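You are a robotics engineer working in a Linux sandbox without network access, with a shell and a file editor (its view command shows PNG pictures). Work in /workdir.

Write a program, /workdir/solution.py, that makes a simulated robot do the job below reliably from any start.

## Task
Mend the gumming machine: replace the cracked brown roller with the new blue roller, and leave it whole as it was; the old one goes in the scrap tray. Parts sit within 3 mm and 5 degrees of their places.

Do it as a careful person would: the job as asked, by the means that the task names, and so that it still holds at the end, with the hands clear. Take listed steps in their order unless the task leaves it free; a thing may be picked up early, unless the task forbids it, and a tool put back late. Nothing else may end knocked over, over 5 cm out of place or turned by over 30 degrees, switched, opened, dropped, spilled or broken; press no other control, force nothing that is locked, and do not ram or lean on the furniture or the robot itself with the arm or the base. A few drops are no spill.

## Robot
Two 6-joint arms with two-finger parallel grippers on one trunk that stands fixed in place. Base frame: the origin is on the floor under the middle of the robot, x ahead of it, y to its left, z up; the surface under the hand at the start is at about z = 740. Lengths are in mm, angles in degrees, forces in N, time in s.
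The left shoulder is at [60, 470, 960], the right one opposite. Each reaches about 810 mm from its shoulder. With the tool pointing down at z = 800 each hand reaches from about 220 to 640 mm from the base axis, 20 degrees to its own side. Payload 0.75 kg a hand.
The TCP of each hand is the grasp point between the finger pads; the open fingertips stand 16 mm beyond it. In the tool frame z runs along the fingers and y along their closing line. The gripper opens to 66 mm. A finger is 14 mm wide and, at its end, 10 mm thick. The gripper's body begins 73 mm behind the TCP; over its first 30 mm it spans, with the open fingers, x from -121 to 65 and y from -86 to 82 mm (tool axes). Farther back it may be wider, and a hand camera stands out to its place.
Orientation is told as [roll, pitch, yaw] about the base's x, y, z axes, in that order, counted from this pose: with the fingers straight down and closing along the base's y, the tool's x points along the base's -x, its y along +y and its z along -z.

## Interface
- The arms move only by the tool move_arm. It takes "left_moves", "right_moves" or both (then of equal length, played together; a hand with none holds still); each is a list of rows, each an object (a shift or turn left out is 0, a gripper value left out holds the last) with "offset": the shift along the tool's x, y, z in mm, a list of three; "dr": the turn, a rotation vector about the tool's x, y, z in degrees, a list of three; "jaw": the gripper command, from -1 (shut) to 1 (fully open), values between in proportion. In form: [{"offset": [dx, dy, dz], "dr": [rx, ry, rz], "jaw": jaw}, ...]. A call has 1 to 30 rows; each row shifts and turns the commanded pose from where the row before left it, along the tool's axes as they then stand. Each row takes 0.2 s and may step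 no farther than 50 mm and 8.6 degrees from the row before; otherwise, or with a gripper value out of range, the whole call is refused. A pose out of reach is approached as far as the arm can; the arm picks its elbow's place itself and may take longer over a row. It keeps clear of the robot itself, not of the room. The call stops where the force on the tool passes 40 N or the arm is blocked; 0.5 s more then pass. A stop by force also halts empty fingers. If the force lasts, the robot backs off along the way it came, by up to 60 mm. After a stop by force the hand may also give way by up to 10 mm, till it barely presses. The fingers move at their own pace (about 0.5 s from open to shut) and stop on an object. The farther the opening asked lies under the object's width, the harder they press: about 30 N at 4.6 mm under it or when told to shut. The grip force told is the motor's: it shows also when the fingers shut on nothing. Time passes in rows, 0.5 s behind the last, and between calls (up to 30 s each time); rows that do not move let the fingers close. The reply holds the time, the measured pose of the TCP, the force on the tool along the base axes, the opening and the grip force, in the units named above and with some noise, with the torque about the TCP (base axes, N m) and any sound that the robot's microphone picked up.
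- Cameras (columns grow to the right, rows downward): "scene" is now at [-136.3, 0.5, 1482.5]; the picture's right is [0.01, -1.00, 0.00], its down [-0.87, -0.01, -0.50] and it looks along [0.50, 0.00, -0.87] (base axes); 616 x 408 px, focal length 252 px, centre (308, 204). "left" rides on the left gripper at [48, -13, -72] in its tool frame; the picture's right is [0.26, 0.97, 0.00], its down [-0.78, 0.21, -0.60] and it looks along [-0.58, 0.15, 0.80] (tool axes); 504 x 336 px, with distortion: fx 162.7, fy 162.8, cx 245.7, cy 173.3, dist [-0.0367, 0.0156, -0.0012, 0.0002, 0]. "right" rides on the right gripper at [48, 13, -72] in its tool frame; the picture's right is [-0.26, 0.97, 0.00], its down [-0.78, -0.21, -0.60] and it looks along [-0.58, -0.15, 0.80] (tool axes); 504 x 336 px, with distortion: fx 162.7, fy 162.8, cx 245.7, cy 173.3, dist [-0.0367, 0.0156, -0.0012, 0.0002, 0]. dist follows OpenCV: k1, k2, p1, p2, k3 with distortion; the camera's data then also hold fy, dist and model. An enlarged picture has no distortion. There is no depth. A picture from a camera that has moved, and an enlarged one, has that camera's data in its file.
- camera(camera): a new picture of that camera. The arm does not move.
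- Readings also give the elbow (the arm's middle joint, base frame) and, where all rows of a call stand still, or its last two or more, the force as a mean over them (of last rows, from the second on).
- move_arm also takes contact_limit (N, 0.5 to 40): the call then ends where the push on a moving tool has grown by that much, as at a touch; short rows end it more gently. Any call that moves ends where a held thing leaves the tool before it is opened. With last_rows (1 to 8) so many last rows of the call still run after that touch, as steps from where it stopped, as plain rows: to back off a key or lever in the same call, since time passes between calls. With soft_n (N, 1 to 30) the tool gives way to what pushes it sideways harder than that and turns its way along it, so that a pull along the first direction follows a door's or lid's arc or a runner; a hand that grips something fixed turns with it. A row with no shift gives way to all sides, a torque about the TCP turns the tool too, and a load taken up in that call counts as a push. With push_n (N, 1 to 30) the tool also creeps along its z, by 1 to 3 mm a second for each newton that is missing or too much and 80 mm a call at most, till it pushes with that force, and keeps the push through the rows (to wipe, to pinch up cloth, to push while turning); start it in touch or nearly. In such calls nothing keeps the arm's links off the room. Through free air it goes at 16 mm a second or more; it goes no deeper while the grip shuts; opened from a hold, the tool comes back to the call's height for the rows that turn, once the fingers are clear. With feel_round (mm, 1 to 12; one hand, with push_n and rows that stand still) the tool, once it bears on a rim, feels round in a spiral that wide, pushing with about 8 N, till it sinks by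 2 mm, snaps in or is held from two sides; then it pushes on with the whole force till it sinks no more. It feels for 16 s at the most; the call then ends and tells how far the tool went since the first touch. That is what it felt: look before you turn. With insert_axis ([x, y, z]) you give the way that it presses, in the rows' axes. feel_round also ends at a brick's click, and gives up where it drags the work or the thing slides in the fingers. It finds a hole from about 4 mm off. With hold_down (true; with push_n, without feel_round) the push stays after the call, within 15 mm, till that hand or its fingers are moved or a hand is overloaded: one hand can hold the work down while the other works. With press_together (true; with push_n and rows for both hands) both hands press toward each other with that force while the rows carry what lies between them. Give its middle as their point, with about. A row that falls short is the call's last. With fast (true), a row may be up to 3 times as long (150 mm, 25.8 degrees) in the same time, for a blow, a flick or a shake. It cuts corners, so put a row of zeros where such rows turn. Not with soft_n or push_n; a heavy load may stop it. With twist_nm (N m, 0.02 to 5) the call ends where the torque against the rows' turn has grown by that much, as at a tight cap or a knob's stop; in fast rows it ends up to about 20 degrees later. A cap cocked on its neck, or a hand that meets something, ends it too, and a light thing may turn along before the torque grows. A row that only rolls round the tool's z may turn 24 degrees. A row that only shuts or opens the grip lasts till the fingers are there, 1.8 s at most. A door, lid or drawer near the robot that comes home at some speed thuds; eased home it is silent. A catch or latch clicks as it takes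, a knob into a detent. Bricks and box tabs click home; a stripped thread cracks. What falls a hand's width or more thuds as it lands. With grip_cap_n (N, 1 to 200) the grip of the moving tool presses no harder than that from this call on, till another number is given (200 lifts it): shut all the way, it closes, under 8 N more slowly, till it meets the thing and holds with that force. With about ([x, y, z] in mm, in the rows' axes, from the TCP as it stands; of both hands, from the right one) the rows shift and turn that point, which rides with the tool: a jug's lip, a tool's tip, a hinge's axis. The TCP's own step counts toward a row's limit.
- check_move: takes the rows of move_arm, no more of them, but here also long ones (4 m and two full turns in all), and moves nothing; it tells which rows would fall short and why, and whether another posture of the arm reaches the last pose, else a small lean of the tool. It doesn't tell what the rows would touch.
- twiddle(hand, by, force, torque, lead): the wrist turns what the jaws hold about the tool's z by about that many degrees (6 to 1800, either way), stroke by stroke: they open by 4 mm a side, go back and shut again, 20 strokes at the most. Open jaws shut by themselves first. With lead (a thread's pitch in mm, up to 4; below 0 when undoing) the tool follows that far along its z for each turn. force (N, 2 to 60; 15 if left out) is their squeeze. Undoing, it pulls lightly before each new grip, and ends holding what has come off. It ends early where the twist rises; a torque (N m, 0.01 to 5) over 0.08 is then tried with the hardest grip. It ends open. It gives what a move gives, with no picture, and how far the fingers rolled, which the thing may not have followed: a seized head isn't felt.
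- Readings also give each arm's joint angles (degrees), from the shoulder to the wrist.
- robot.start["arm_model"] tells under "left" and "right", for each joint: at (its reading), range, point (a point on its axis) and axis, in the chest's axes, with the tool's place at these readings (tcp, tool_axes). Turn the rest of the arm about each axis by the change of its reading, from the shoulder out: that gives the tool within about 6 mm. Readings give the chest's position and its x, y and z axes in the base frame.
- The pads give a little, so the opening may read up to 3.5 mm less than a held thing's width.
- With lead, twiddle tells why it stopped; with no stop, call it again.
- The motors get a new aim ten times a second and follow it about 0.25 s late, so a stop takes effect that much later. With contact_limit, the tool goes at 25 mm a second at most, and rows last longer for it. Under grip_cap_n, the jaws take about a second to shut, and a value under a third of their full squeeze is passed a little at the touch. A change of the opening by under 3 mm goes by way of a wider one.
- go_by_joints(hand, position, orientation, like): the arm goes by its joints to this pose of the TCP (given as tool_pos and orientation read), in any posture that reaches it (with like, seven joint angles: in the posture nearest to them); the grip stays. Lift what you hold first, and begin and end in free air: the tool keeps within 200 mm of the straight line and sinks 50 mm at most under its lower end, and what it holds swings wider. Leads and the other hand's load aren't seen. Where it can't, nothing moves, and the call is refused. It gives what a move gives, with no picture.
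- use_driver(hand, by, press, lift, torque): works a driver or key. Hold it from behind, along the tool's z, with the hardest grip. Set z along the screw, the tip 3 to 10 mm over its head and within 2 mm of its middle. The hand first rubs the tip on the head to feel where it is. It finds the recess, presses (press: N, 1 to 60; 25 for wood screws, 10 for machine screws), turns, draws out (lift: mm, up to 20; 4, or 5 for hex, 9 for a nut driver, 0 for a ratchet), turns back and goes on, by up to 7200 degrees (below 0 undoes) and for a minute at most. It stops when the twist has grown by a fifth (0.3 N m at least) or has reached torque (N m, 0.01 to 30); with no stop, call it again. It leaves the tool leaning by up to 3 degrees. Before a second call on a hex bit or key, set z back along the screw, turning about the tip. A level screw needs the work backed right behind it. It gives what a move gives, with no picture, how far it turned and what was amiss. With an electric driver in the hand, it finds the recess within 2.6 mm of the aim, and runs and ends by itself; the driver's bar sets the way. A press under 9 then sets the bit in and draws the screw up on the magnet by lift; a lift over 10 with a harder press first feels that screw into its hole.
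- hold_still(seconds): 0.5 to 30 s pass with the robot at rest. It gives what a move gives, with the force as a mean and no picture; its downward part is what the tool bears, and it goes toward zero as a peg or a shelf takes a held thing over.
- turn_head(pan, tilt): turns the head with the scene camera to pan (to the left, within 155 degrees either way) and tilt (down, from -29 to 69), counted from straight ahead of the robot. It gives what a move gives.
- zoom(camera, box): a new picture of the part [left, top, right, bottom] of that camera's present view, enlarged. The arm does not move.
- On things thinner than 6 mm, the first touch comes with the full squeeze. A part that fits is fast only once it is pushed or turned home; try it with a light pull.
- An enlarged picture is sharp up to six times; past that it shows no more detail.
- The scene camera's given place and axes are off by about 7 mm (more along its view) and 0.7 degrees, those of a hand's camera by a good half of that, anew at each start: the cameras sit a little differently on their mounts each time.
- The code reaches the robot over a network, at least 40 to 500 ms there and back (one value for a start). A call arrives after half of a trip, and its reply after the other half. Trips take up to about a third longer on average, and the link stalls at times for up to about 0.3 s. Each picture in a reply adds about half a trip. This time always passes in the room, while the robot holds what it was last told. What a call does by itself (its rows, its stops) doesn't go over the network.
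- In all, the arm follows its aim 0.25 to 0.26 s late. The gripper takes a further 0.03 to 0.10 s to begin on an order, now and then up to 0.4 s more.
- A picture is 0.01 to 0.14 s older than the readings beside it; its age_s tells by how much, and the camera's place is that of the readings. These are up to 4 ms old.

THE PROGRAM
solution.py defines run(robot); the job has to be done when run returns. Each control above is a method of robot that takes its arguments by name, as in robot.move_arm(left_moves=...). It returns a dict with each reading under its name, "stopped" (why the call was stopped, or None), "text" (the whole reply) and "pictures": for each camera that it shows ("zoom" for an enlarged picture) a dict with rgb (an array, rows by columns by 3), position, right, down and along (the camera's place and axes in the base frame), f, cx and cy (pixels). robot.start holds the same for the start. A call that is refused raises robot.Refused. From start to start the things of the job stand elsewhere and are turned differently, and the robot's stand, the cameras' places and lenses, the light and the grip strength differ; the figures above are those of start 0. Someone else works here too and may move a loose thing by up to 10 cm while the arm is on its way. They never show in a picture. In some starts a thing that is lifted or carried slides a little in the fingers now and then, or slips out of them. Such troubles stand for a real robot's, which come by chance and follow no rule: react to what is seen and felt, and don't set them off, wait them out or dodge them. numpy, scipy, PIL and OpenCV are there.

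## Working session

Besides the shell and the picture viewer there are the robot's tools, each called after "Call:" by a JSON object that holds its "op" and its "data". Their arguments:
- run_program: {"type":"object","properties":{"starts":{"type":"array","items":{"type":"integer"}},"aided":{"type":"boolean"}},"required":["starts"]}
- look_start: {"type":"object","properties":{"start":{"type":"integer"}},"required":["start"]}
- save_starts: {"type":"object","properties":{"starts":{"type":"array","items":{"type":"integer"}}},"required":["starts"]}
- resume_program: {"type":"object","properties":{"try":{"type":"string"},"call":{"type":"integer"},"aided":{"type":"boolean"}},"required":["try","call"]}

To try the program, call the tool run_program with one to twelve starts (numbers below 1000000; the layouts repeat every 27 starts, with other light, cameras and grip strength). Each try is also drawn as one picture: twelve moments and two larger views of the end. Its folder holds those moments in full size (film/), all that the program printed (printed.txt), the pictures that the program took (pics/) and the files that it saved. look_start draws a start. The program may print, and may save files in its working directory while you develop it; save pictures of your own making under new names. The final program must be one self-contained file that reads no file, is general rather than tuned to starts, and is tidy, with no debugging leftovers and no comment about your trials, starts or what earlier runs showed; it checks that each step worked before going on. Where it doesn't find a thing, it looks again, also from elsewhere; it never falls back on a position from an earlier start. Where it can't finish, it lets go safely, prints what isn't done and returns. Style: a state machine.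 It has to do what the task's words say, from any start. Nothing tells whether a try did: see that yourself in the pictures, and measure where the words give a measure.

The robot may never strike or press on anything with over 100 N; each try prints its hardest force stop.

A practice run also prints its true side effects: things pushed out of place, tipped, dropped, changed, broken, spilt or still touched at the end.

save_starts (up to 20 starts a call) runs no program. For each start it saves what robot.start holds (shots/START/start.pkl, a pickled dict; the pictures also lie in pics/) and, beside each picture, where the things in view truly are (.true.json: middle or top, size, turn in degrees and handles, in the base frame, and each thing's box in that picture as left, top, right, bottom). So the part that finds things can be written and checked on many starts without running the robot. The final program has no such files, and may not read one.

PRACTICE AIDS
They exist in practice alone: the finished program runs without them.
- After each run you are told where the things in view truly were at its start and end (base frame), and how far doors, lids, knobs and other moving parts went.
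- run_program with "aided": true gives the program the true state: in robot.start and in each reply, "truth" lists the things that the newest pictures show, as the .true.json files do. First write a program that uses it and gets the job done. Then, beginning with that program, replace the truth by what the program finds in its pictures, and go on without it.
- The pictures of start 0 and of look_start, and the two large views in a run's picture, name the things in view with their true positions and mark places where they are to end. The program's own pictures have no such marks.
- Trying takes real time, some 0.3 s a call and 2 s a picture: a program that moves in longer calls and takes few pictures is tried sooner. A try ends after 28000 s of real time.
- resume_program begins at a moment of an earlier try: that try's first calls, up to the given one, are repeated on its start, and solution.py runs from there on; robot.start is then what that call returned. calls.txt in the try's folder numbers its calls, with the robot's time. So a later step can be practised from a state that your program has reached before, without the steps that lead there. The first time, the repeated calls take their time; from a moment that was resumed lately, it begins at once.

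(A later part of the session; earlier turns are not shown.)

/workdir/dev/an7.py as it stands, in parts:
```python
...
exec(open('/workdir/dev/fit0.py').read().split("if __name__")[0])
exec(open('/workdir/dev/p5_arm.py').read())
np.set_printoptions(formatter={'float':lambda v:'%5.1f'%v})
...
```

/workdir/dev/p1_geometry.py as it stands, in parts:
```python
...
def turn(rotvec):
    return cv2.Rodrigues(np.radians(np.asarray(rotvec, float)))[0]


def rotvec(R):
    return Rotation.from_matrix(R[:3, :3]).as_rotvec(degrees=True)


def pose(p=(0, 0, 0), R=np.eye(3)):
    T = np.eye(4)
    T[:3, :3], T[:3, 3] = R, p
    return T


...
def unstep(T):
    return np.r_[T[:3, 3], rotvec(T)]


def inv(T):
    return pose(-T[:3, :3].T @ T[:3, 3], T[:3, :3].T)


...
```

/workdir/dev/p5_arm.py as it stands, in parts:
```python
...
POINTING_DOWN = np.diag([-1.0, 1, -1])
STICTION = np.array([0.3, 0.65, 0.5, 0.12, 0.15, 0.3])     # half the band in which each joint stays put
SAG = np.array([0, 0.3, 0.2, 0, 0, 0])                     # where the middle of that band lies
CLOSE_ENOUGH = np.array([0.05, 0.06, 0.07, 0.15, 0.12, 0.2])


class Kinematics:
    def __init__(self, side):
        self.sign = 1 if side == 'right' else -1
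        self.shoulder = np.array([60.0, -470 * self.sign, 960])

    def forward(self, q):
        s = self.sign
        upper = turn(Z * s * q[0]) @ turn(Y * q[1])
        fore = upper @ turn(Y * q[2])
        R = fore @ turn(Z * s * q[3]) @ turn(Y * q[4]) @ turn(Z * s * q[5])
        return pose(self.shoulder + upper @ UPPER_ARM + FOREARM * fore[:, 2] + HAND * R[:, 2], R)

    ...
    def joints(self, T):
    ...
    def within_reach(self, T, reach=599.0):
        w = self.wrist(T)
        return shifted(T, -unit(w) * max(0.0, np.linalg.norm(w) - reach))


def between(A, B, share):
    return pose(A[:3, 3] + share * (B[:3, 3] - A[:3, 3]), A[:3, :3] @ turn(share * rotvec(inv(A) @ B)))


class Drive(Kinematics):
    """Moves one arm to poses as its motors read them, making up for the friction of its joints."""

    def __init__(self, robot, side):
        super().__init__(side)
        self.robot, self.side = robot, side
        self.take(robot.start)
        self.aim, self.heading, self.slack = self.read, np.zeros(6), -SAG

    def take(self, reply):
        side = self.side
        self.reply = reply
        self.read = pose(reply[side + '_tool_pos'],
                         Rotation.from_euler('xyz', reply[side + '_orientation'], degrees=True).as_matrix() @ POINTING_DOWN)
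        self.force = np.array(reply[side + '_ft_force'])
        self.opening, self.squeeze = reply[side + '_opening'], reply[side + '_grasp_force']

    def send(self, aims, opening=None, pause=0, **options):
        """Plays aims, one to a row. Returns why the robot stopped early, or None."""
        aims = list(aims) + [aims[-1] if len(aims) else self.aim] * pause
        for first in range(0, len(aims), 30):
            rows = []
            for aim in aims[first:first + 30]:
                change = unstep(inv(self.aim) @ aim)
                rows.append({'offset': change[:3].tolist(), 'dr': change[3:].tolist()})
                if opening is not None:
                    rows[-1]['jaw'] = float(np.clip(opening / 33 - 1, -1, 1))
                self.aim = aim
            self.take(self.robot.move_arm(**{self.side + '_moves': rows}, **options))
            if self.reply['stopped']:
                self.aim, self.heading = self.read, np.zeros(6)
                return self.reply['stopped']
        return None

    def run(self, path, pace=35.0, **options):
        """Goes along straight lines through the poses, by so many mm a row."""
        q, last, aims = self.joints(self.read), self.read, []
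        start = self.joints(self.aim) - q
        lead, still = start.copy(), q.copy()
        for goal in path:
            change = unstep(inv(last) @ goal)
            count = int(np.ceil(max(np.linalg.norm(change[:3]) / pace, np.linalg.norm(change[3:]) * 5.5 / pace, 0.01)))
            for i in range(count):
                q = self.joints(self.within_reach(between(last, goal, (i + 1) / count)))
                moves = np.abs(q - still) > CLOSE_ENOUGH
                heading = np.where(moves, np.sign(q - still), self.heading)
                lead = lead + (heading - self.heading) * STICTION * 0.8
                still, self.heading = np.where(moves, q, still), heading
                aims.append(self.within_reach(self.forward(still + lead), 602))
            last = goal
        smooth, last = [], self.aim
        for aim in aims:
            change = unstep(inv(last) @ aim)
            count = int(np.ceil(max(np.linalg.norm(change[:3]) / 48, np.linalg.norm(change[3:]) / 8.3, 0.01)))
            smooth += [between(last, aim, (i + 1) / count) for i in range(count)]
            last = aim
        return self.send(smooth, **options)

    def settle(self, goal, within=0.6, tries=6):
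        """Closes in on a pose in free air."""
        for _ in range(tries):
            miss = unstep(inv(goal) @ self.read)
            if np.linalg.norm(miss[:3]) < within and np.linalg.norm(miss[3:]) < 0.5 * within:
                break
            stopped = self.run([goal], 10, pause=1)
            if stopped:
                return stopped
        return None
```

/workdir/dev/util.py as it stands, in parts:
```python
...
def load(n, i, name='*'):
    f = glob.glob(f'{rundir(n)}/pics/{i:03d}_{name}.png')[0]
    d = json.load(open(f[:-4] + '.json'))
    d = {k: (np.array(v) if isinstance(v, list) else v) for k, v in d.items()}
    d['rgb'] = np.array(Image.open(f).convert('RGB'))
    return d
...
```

View /workdir/pics/sheet.png

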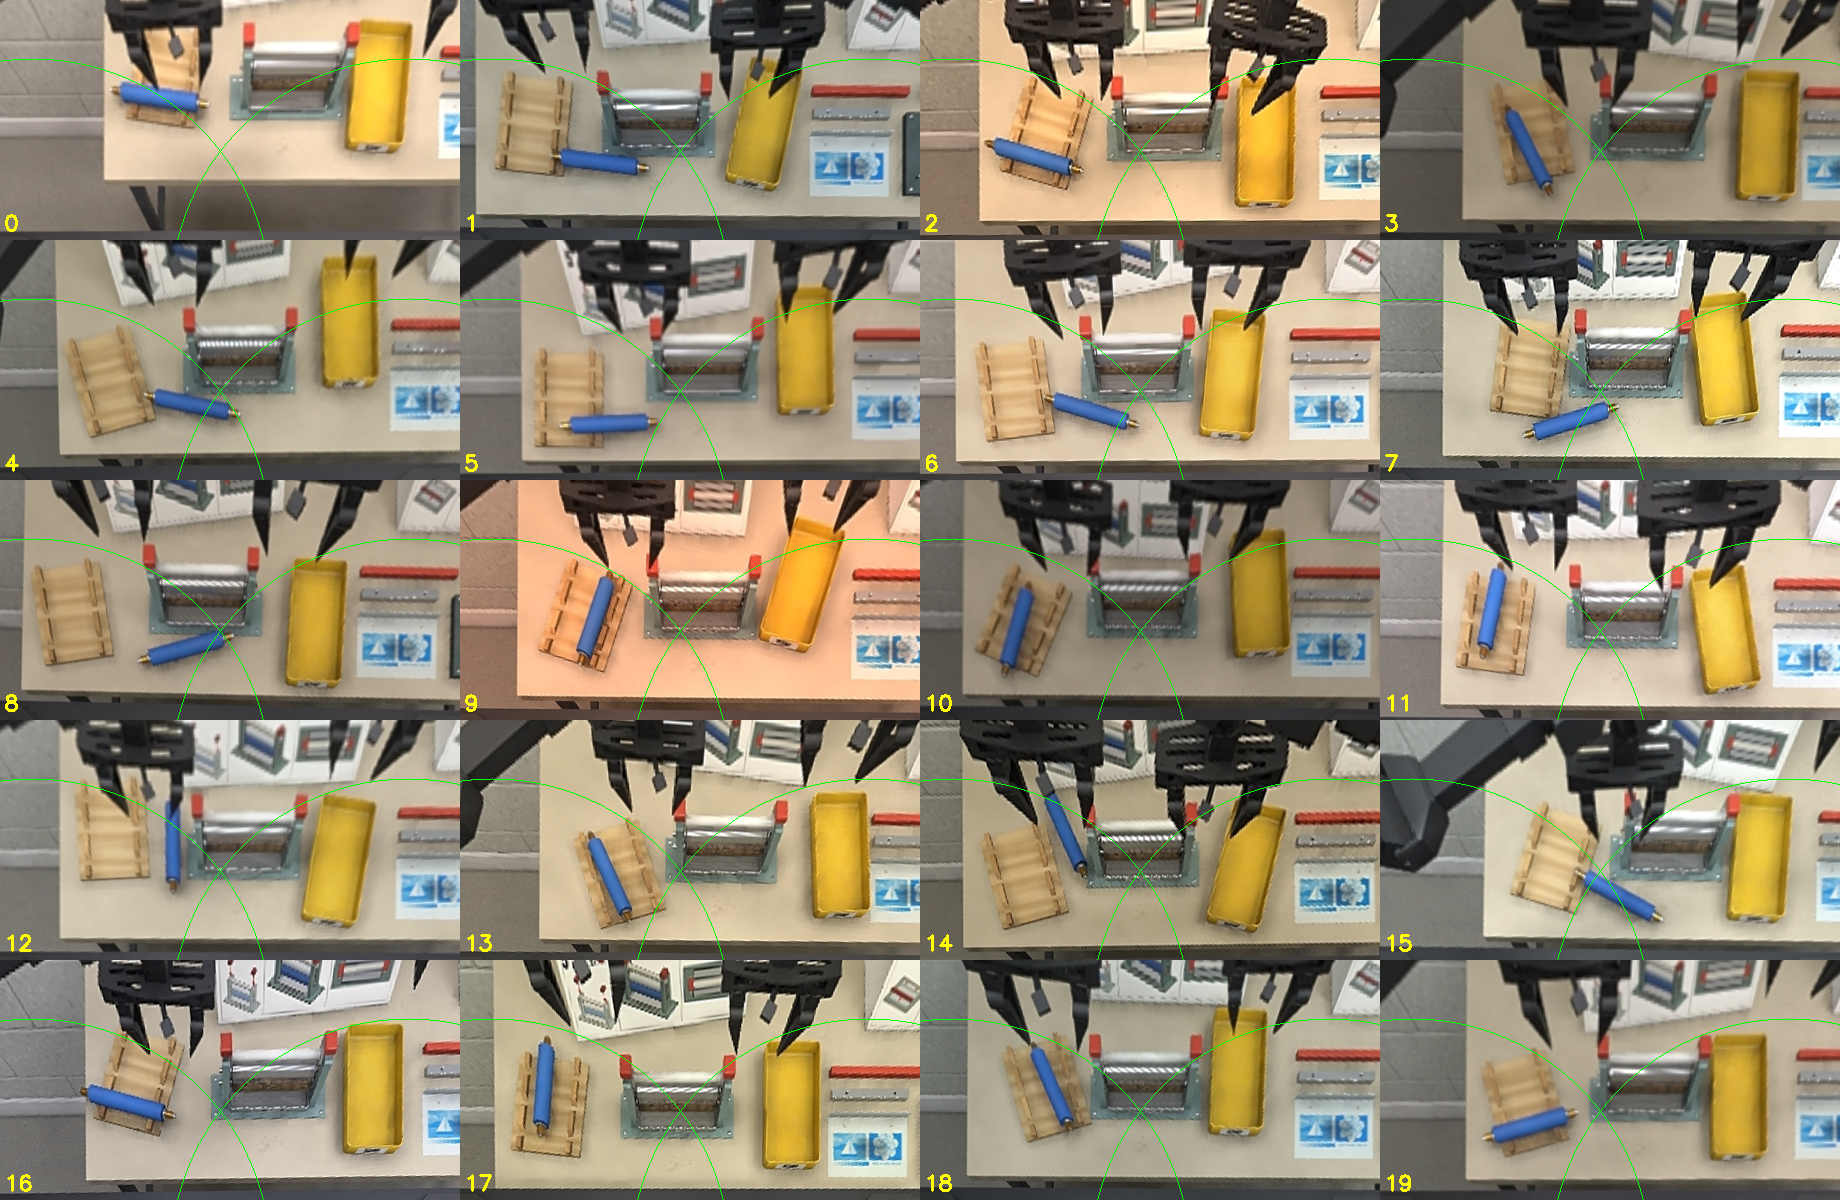

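```bash
cd /workdir && python - <<'EOF'
s=open('dev/p5_arm.py').read()
head=s[:s.index('class Drive')]
head=head.replace('''STICTION = np.array([0.3, 0.65, 0.5, 0.12, 0.15, 0.3])     # half the band in which each joint stays put
SAG = np.array([0, 0.3, 0.2, 0, 0, 0])                     # where the middle of that band lies
CLOSE_ENOUGH = np.array([0.05, 0.06, 0.07, 0.15, 0.12, 0.2])
''','''STICTION = np.array([0.33, 0.68, 0.52, 0.14, 0.2, 0.33])    # half the band in which each joint stays put
SAG = np.array([0, 0.35, 0.15, 0, 0, 0])                    # where the middle of that band lies
JOLT = np.array([0.1, 0.11, 0.13, 0.16, 0.18, 0.16])        # how far off a joint comes to rest when it has moved
''')
body='''class Drive(Kinematics):
    """Moves one arm to poses as its motors read them, making up for the friction of its joints."""

    def __init__(self, robot, side):
        super().__init__(side)
        self.robot, self.side = robot, side
        self.take(robot.start)
        self.aim, self.heading, self.sag, self.band = self.read, np.zeros(6), SAG.copy(), STICTION.copy()

    def take(self, reply):
        side = self.side
        self.reply = reply
        self.read = pose(reply[side + '_tool_pos'],
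                         Rotation.from_euler('xyz', reply[side + '_orientation'], degrees=True).as_matrix() @ POINTING_DOWN)
        self.force = np.array(reply[side + '_ft_force'])
        self.opening, self.squeeze = reply[side + '_opening'], reply[side + '_grasp_force']

    def send(self, aims, opening=None, **options):
        """Plays aims, one to a row where the step allows it. Returns why the robot stopped early, or None."""
        steps, last = [], self.aim
        for aim in aims:
            count = rows_for(last, aim, 48, 8.3)
            steps += [between(last, aim, (i + 1) / count) for i in range(count)]
            last = aim
        for first in range(0, len(steps), 30):
            rows = []
            for aim in steps[first:first + 30]:
                change = unstep(inv(self.aim) @ aim)
                rows.append({'offset': change[:3].tolist(), 'dr': change[3:].tolist()})
                if opening is not None:
                    rows[-1]['jaw'] = float(np.clip(opening / 33 - 1, -1, 1))
                self.aim = aim
            self.take(self.robot.move_arm(**{self.side + '_moves': rows}, **options))
            if self.reply['stopped']:
                self.aim, self.heading = self.read, np.zeros(6)
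                return self.reply['stopped']
        return None

    def aim_for(self, q):
        return self.within_reach(self.forward(q - self.sag + self.heading * self.band), 603)

    def learn(self, moved, gain):
        """Takes up what the joints that were driven have fallen short by."""
        miss = (self.joints(self.read) - self.joints(self.aim) - self.sag + self.heading * self.band) * moved
        miss = np.clip(miss, -1, 1)
        self.sag = self.sag + gain * miss
        self.band = np.clip(self.band - 0.12 * miss * self.heading, 0.5 * STICTION, 1.7 * STICTION)

    def run(self, path, pace=35.0, free=True, **options):
        """Goes along straight lines through the poses, by so many mm a row."""
        q, last, aims = self.joints(self.read), self.read, []
        for goal in path:
            count = rows_for(last, goal, pace, pace / 5.5)
            for i in range(count):
                ahead = self.joints(self.within_reach(between(last, goal, (i + 1) / count)))
                moves = np.abs(ahead - q) > JOLT
                self.heading, q = np.where(moves, np.sign(ahead - q), self.heading), np.where(moves, ahead, q)
                aims.append(self.aim_for(q))
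            last = goal
        stopped = self.send(aims, **options)
        if free and not stopped:
            self.learn(np.abs(self.heading) == 1, 0.5)
        return stopped

    def miss(self, goal):
        return unstep(inv(self.read) @ goal) * LEVER

    def nudge(self, goal):
        """One small move toward a pose close by, with those joints alone that are worth moving."""
        q, miss = self.joints(self.read), self.miss(goal)
        slope = np.array([unstep(inv(self.read) @ self.forward(q + d)) for d in np.eye(6) * 0.1]).T * 10 * LEVER[:, None]
        noise = np.sum(slope ** 2, 0) * JOLT ** 2
        best, change = np.inf, np.zeros(6)
        for moved in itertools.product((0, 1), repeat=6):
            if any(moved):
                tried = np.linalg.lstsq(slope * moved, miss, rcond=None)[0]
                cost = np.sum((miss - slope @ tried) ** 2) + noise @ moved
                if cost < best:
                    best, change = cost, tried * moved
        self.heading = np.where(change != 0, np.sign(change), 0.5 * np.sign(self.heading))
        stopped = self.send([self.aim_for(q + GAIN * change)] * 2)
        if not stopped:
            self.learn(change != 0, LG)
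        return stopped

    def settle(self, goal, within=1.0, tries=6):
        """Closes in on a pose in free air."""
        for _ in range(tries):
            if np.linalg.norm(self.miss(goal)) < within:
                break
            stopped = self.nudge(goal)
            if stopped:
                return stopped
        return None
'''
head=head.replace('''def between(A, B, share):''','''def rows_for(A, B, shift, angle):
    change = unstep(inv(A) @ B)
    return int(np.ceil(max(np.linalg.norm(change[:3]) / shift, np.linalg.norm(change[3:]) / angle, 0.01)))


def between(A, B, share):''')
head=head.replace("\n\nclass Kinematics","LEVER = np.array([1, 1, 1, 0.8, 1.2, 1.6])                  # what a degree about each of the tool's axes counts, in mm\nGAIN, LG = 0.85, 0.3\n\n\nclass Kinematics",1)
open('dev/p5_arm.py','w').write(head+body)
s=open('dev/p1_geometry.py').read()
if 'itertools' not in s: open('dev/p1_geometry.py','w').write('import itertools\n\n'+s)
EOF
cat > dev/exp8.py <<'EOF'
import pickle
def grasp(s, al, be): return turn(Y * -be) @ turn(X * s * al) @ turn(Z * 90 * s) @ POINTING_DOWN
def run(robot):
    global GAIN, LG
    log = []; rng = np.random.default_rng(2)
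    a = Drive(robot, 'right')
    for GAIN, LG in ((0.85, 0.3), (0.6, 0.3), (0.85, 0.1)):
      for P, al in (([452, -160, 960], 5), ([452, -30, 960], 20)):
        T0 = pose(P, grasp(1, al, 10))
        for i in range(6):
            T = pose(T0[:3, 3] + rng.uniform(-4, 4, 3) * (1 if i % 2 else 5), turn(rng.uniform(-1.2, 1.2, 3)) @ T0[:3, :3])
            a.run([T], 15); e = [a.miss(T)]
            for k in range(5):
                a.nudge(T); e.append(a.miss(T))
            log.append((GAIN, LG, e, a.sag, a.band))
    pickle.dump(log, open('log.pkl', 'wb'))
EOF
cat dev/p1_geometry.py dev/p5_arm.py dev/exp8.py > solution.py
```

```text
(no output)
```

Call:
{"op": "run_program", "data": {"starts": [2,7]}}

```text
start 2: the program ran to its end; ended at 226 s after 217 calls; force stops 0; side effects: none; picture: runs/009_start2/film.png
truly, at the start (base frame, mm): new blue roller middle [388.0, 254.0, 770.0], turned -106.0 degrees; steel roller middle [452.0, -55.0, 819.0], turned -90.0 degrees; gum pipe middle [452.0, -55.0, 853.0], turned -90.0 degrees; keeper cap middle [452.0, 50.0, 874.0], turned -90.0 degrees; keeper cap middle [452.0, -160.0, 874.0], turned -90.0 degrees; cracked brown roller middle [452.0, -55.0, 786.0], turned -90.0 degrees; scrap top [426.0, -293.0, 744.0], turned -91.0 degrees; roller rest middle [460.0, 233.0, 750.0], turned -106.0 degrees; scrap tray middle [426.0, -293.0, 757.0], turned -91.0 degrees; leaflet middle [747.0, 54.0, 873.0], turned -86.0 degrees
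truly, at the end (base frame, mm): new blue roller middle [388.0, 254.0, 770.0], turned -106.0 degrees; steel roller middle [452.0, -55.0, 819.0], turned -90.0 degrees; gum pipe middle [452.0, -55.0, 853.0], turned -90.0 degrees; keeper cap middle [452.0, 50.0, 874.0], turned -90.0 degrees; keeper cap middle [452.0, -160.0, 874.0], turned -90.0 degrees; cracked brown roller middle [452.0, -55.0, 786.0], turned -90.0 degrees; scrap top [426.0, -293.0, 744.0], turned -91.0 degrees; roller rest middle [460.0, 233.0, 750.0], turned -106.0 degrees; leaflet middle [747.0, 54.0, 873.0], turned -86.0 degrees; scrap tray middle [426.0, -293.0, 757.0], turned -91.0 degrees

start 7: the program ran to its end; ended at 255 s after 217 calls; force stops 0; side effects: none; picture: runs/009_start7/film.png
truly, at the start (base frame, mm): new blue roller middle [328.0, 79.0, 758.0], turned -72.0 degrees; steel roller middle [452.0, -55.0, 819.0], turned -90.0 degrees; gum pipe middle [452.0, -55.0, 853.0], turned -90.0 degrees; keeper cap middle [452.0, 50.0, 874.0], turned -90.0 degrees; keeper cap middle [452.0, -160.0, 874.0], turned -90.0 degrees; cracked brown roller middle [452.0, -55.0, 786.0], turned -90.0 degrees; scrap top [475.0, -286.0, 744.0], turned -83.0 degrees; roller rest middle [465.0, 181.0, 750.0], turned -97.0 degrees; scrap tray middle [475.0, -286.0, 757.0], turned -83.0 degrees; leaflet middle [731.0, 33.0, 873.0], turned -89.0 degrees
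truly, at the end (base frame, mm): new blue roller middle [328.0, 79.0, 758.0], turned -72.0 degrees; steel roller middle [452.0, -55.0, 819.0], turned -90.0 degrees; gum pipe middle [452.0, -55.0, 853.0], turned -90.0 degrees; keeper cap middle [452.0, 50.0, 874.0], turned -90.0 degrees; keeper cap middle [452.0, -160.0, 874.0], turned -90.0 degrees; cracked brown roller middle [452.0, -55.0, 786.0], turned -90.0 degrees; scrap top [475.0, -286.0, 744.0], turned -83.0 degrees; roller rest middle [465.0, 181.0, 750.0], turned -97.0 degrees; leaflet middle [731.0, 33.0, 873.0], turned -89.0 degrees; scrap tray middle [475.0, -286.0, 757.0], turned -83.0 degrees
```

```bash
cd /workdir && python -c "
import pickle,numpy as np
np.set_printoptions(formatter={'float':lambda v:'%6.2f'%v},linewidth=200)
for s in (2,7):
  L=pickle.load(open(f'runs/009_start{s}/log.pkl','rb'))
  E=np.array([l[2] for l in L]); N=np.linalg.norm(E,axis=2)
  for k in range(3): print(L[k*12][:2],N[k*12:k*12+12].mean(0),'best',np.minimum.accumulate(N[k*12:k*12+12],1).mean(0),'rms',E[k*12:k*12+12,2:].std((0,1)))
  print(L[-1][3],L[-1][4]); print(N[:12])
"
```

```text
(0.85, 0.3) [  1.59   1.50   1.31   1.22   1.25   1.17] best [  1.59   1.24   1.06   0.84   0.82   0.79] rms [  0.68   0.70   0.78   0.28   0.35   0.16]
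(0.6, 0.3) [  1.67   1.36   1.24   0.94   0.86   1.10] best [  1.67   1.14   0.97   0.83   0.75   0.74] rms [  0.48   0.65   0.62   0.21   0.27   0.20]
(0.85, 0.1) [  2.52   1.44   1.20   1.18   1.20   1.15] best [  2.52   1.44   1.16   1.00   0.90   0.87] rms [  0.53   0.62   0.74   0.26   0.35   0.22]
[ -0.01   0.61   0.03   0.03   0.21  -0.07] [  0.29   0.74   0.49   0.24   0.21   0.36]
[[  1.77   0.64   1.55   0.78   1.00   0.96]
 [  2.10   1.36   0.91   0.73   0.86   0.99]
 [  0.89   2.94   0.87   0.88   0.78   1.19]
 [  1.24   0.87   1.63   1.63   0.94   0.83]
 [  1.15   0.60   0.34   1.18   1.03   0.75]
 [  2.13   1.03   0.86   0.85   0.95   0.81]
 [  2.17   2.09   1.05   3.32   2.45   2.20]
 [  3.27   3.41   3.46   1.17   1.29   1.22]
 [  1.20   1.36   1.28   1.16   1.09   1.03]
 [  1.36   1.41   1.10   1.02   0.89   0.68]
 [  0.93   1.64   1.67   0.78   1.52   1.40]
 [  0.87   0.66   1.06   1.20   2.14   1.99]]
(0.85, 0.3) [  1.66   1.19   1.33   1.13   1.43   1.31] best [  1.66   1.13   1.05   0.96   0.93   0.87] rms [  0.68   0.64   0.80   0.28   0.44   0.20]
(0.6, 0.3) [  1.89   1.23   1.14   1.35   1.20   1.22] best [  1.89   1.12   0.99   0.95   0.86   0.80] rms [  0.72   0.52   0.89   0.17   0.35   0.18]
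(0.85, 0.1) [  1.77   1.09   1.41   1.29   1.15   1.16] best [  1.77   0.96   0.87   0.82   0.81   0.77] rms [  0.78   0.68   0.76   0.25   0.33   0.16]
[ -0.00   0.68  -0.36  -0.18   0.56  -0.09] [  0.18   0.82   0.54   0.09   0.22   0.27]
[[  1.41   1.22   1.34   1.21   1.55   1.67]
 [  1.07   1.21   1.74   1.63   1.95   1.06]
 [  1.13   1.42   1.31   1.33   0.79   1.06]
 [  1.99   1.88   1.41   1.37   2.16   1.29]
 [  2.57   0.83   0.83   0.81   0.94   1.59]
 [  0.75   0.70   0.63   0.52   1.59   1.41]
 [  1.04   1.03   1.07   1.13   2.15   2.66]
 [  3.01   1.27   1.27   1.46   1.21   0.64]
 [  0.44   0.81   0.74   0.65   0.58   0.56]
 [  1.44   1.38   3.03   1.08   2.57   1.78]
 [  1.86   1.57   1.18   1.99   1.25   1.58]
 [  3.21   0.98   1.45   0.38   0.41   0.40]]
```

```bash
cd /workdir/dev && sed -i 's/^GAIN, LG = 0.85, 0.3\n//; /^GAIN, LG/d; s/q + GAIN \* change/q + 0.7 * change/; s/self.learn(change != 0, LG)/self.learn(change != 0, 0.2)/' p5_arm.py && python an7.py | cut -c1-170 | head -50
```

```text
servo pos [  2.3   1.3   1.4   1.8   1.8] [  5.2   3.9   3.9   4.1   5.0] rot [  0.4   0.3   0.3   0.3   0.4]
6 left mount [  3.7   0.4  -2.2   0.1  -0.0  -0.2]
   [ 45  37  57  -4  81 -45] [ -3.4  -3.5   0.6] [ -4.6   0.5   3.6] dq [ -0.7  -2.4   4.2   3.3  -4.6   2.8] 0.76
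   [ 45  38  56  -3  83 -45] [ -4.0  -3.4   1.0] [ -4.4   0.4   3.6] dq [ -0.6  -2.6   4.4   3.2  -4.6   2.8] 0.77
   [ 45  36  59  -4  82 -45] [ -4.2  -3.5   0.8] [ -4.5   0.3   3.6] dq [ -0.6  -2.6   4.4   3.3  -4.7   2.8] 0.77
   [ 44  37  58  -3  81 -46] [ -3.7  -3.2   1.1] [ -4.6   0.5   3.6] dq [ -0.7  -2.5   4.3   3.4  -4.6   2.7] 0.70
   [ 50  38  61  -2  61 -43] [ -2.8   0.2   4.2] [ -4.7   1.1   4.0] dq [ -0.6  -2.6   4.4   2.8  -4.6   3.2] 0.81
   [ 50  38  60  -2  61 -40] [ -2.8  -0.6   4.4] [ -4.8   1.2   3.9] dq [ -0.6  -2.5   4.3   2.9  -4.6   3.2] 0.83
   [ 49  39  60   0  61 -42] [ -2.5  -0.0   4.7] [ -4.8   1.2   3.9] dq [ -0.7  -2.7   4.6   3.1  -4.8   2.9] 0.80
   [ 49  38  60   0  60 -43] [ -2.5   0.6   5.0] [ -4.9   1.2   4.0] dq [ -0.7  -2.7   4.7   3.1  -4.8   2.9] 0.81
   [ 52  38  50   0  91 -39] [ -5.6  -4.5   2.5] [ -4.2   0.8   3.7] dq [ -0.4  -2.9   4.7   3.1  -4.7   3.2] 0.88
   [ 47  23  90   1  25 -53] [  0.7   5.0   6.9] [ -5.1   1.3   4.6] dq [ -0.6  -1.9   3.0   1.8  -4.1   4.2] 0.83
   [ 60  17 109 -37  35  -5] [ -8.7   0.5  -2.1] [ -4.9   1.5   4.1] dq [  0.3  -1.3   2.7  -0.5  -3.1   7.3] 0.52
   [ 38  24  79   6  74 -53] [ -3.2  -2.9   3.8] [ -4.2   0.2   4.6] dq [ -0.8  -2.2   3.2   3.5  -3.8   2.6] 0.62
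6 right mount [  3.2  -0.0   0.2   0.0   0.0  -0.0]
   [ 43  36  59  -3  83 -47] [ -0.6  -2.7   4.8] [  0.5   1.4  -2.7] dq [ -0.6  -0.0  -0.9   1.2   1.7   1.9] 0.78
   [ 44  36  60  -4  82 -46] [ -0.8  -2.8   4.6] [  0.5   1.4  -2.8] dq [ -0.6  -0.1  -0.8   1.3   1.6   2.0] 0.77
   [ 43  36  59  -3  82 -45] [ -0.5  -4.2   7.4] [  0.8   1.7  -2.8] dq [ -0.9  -0.2  -1.1   1.7   2.1   1.6] 0.73
   [ 43  34  63  -2  79 -47] [ -0.5  -2.9   4.8] [  0.5   1.5  -2.8] dq [ -0.7  -0.0  -0.9   1.3   1.7   1.9] 0.77
   [ 48  36  63   0  59 -45] [ -0.3  -4.6   5.5] [  0.3   1.9  -3.0] dq [ -0.5  -0.3  -0.7   0.8   2.1   2.5] 0.77
   [ 48  36  63   0  60 -44] [ -0.5  -5.1   5.5] [  0.4   1.9  -2.9] dq [ -0.6  -0.4  -0.5   0.9   2.0   2.4] 0.78
   [ 49  36  63  -2  60 -42] [ -0.9  -5.9   5.3] [  0.6   1.9  -2.9] dq [ -0.6  -0.8   0.1   1.0   1.5   2.3] 0.79
   [ 49  36  64  -1  58 -41] [ -0.4  -6.1   4.9] [  0.4   1.8  -3.0] dq [ -0.6  -0.6  -0.1   0.8   1.7   2.4] 0.75
   [ 51  38  51  -1  92 -40] [ -2.5  -3.1   7.4] [  0.2   0.8  -2.4] dq [ -0.3  -0.7  -0.1   0.8   1.2   2.1] 0.86
   [ 46  22  91   3  26 -55] [  0.1  -8.4   3.3] [  1.3   2.3  -3.0] dq [ -0.8  -1.1   0.9   1.1   0.9   2.4] 0.81
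   [ 60  16 111 -39  35  -3] [ -1.8  -7.2   1.9] [  1.0   0.4  -3.9] dq [  0.1  -0.9   0.8  -0.5   1.2   4.4] 0.72
   [ 39  23  82   4  72 -52] [ -1.0  -2.0   5.8] [  0.1   1.3  -3.0] dq [ -0.4  -0.2  -0.9   0.8   1.8   2.5] 0.67
servo pos [  2.3   1.6   2.3   2.1   1.7] [  5.7   5.9   7.0   6.4   5.7] rot [  0.3   0.4   0.4   0.4   0.4]
7 left mount [ -1.6   0.5   5.7  -0.0  -0.1   0.0]
7 right mount [ -8.6  -4.9   9.0   0.1  -0.0  -0.0]
   [ 39  29  71  -3  77 -51] [ -1.8   6.7  -0.7] [  1.5  -2.7  -3.6] dq [  1.1  -1.4   2.7  -1.0  -4.0   5.1] 0.78
   [ 40  29  73  -3  77 -50] [ -2.1   6.2  -0.7] [  1.7  -2.8  -3.6] dq [  1.0  -1.6   3.0  -0.9  -4.4   5.1] 0.80
   [ 39  29  72  -3  76 -49] [ -2.0   6.1  -0.8] [  1.8  -2.7  -3.6] dq [  1.0  -1.6   3.0  -0.8  -4.3   5.0] 0.78
   [ 39  27  75  -2  75 -51] [ -2.2   6.4  -0.7] [  1.8  -2.6  -3.7] dq [  1.0  -1.6   2.9  -0.9  -4.3   5.1] 0.82
   [ 44  28  77   2  54 -50] [ -3.5   4.7   2.7] [  2.5  -1.6  -3.7] dq [  1.0  -1.7   3.0  -1.5  -4.4   5.5] 0.82
   [ 44  28  76   2  54 -48] [ -3.3   5.5   3.1] [  2.4  -1.6  -3.7] dq [  1.1  -1.5   2.6  -1.7  -4.1   5.7] 0.83
   [ 46  28  76  -1  55 -46] [ -3.7   5.4   2.8] [  2.7  -1.7  -3.5] dq [  1.1  -1.6   2.9  -1.5  -4.3   5.5] 0.85
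   [ 45  28  77   0  53 -46] [ -3.8   5.4   3.0] [  2.6  -1.6  -3.6] dq [  1.1  -1.6   2.8  -1.7  -4.2   5.7] 0.85
   [ 47  28  68  -1  84 -43] [ -4.2   7.9  -1.3] [  1.6  -3.0  -3.8] dq [  1.5  -1.7   3.1  -1.3  -4.5   5.6] 0.81
   [ 41  17 100  14  24 -68] [ -3.4   1.4   5.1] [  3.2  -0.9  -3.4] dq [  0.9  -1.5   2.7  -1.4  -4.6   5.3] 0.78
   [ 56   9 121 -41  31  -4] [-12.8   8.9   0.4] [  4.5  -0.8  -0.8] dq [  2.0  -1.1   2.6  -5.3  -3.5   9.6] 0.38
   [ 34  17  90   4  70 -57] [ -2.3   4.3   0.8] [  1.0  -2.7  -4.2] dq [  1.1  -1.9   2.7  -1.1  -4.0   5.4] 0.68
```

```bash
cd /workdir/dev && cat > /tmp/k.py <<'EOF'
import pickle
exec(open('p1_geometry.py').read()); exec(open('p5_arm.py').read())
np.set_printoptions(precision=2,suppress=True)
K=Kinematics('right'); L=pickle.load(open('/workdir/runs/008_start2/log.pkl','rb'))
A=[];b=[]
for i,(c,q,f,t) in enumerate(L):
    T=K.forward(q); J=np.array([np.r_[(K.forward(q+d)[:3,3]-T[:3,3])/1000,np.radians(rotvec(K.forward(q+d)@inv(T)))] for d in np.eye(6)*.01]).T/np.radians(.01)
    M=(np.linalg.inv(J.T)*np.radians(q-c))[:3]
    A.append(np.c_[M,np.eye(3)*(i<72),np.eye(3)*(i>=72)]); b.append(f)
A=np.vstack(A); b=np.concatenate(b); x=np.linalg.lstsq(A,b,rcond=None)[0]; print(x,(A@x-b).std(), np.sqrt(np.diag(np.linalg.inv(A.T@A)))*(A@x-b).std())
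EOF
python /tmp/k.py
```

```text
[ -73.76   99.88   31.75 -186.    -87.    105.69   -1.55   -0.22    0.75
   -2.73   -2.65    0.59] 2.0241944194516353 [ 35.13   5.68   6.05 111.61  13.05  34.18   0.37   0.42   0.25   0.37
   0.38   0.27]
```

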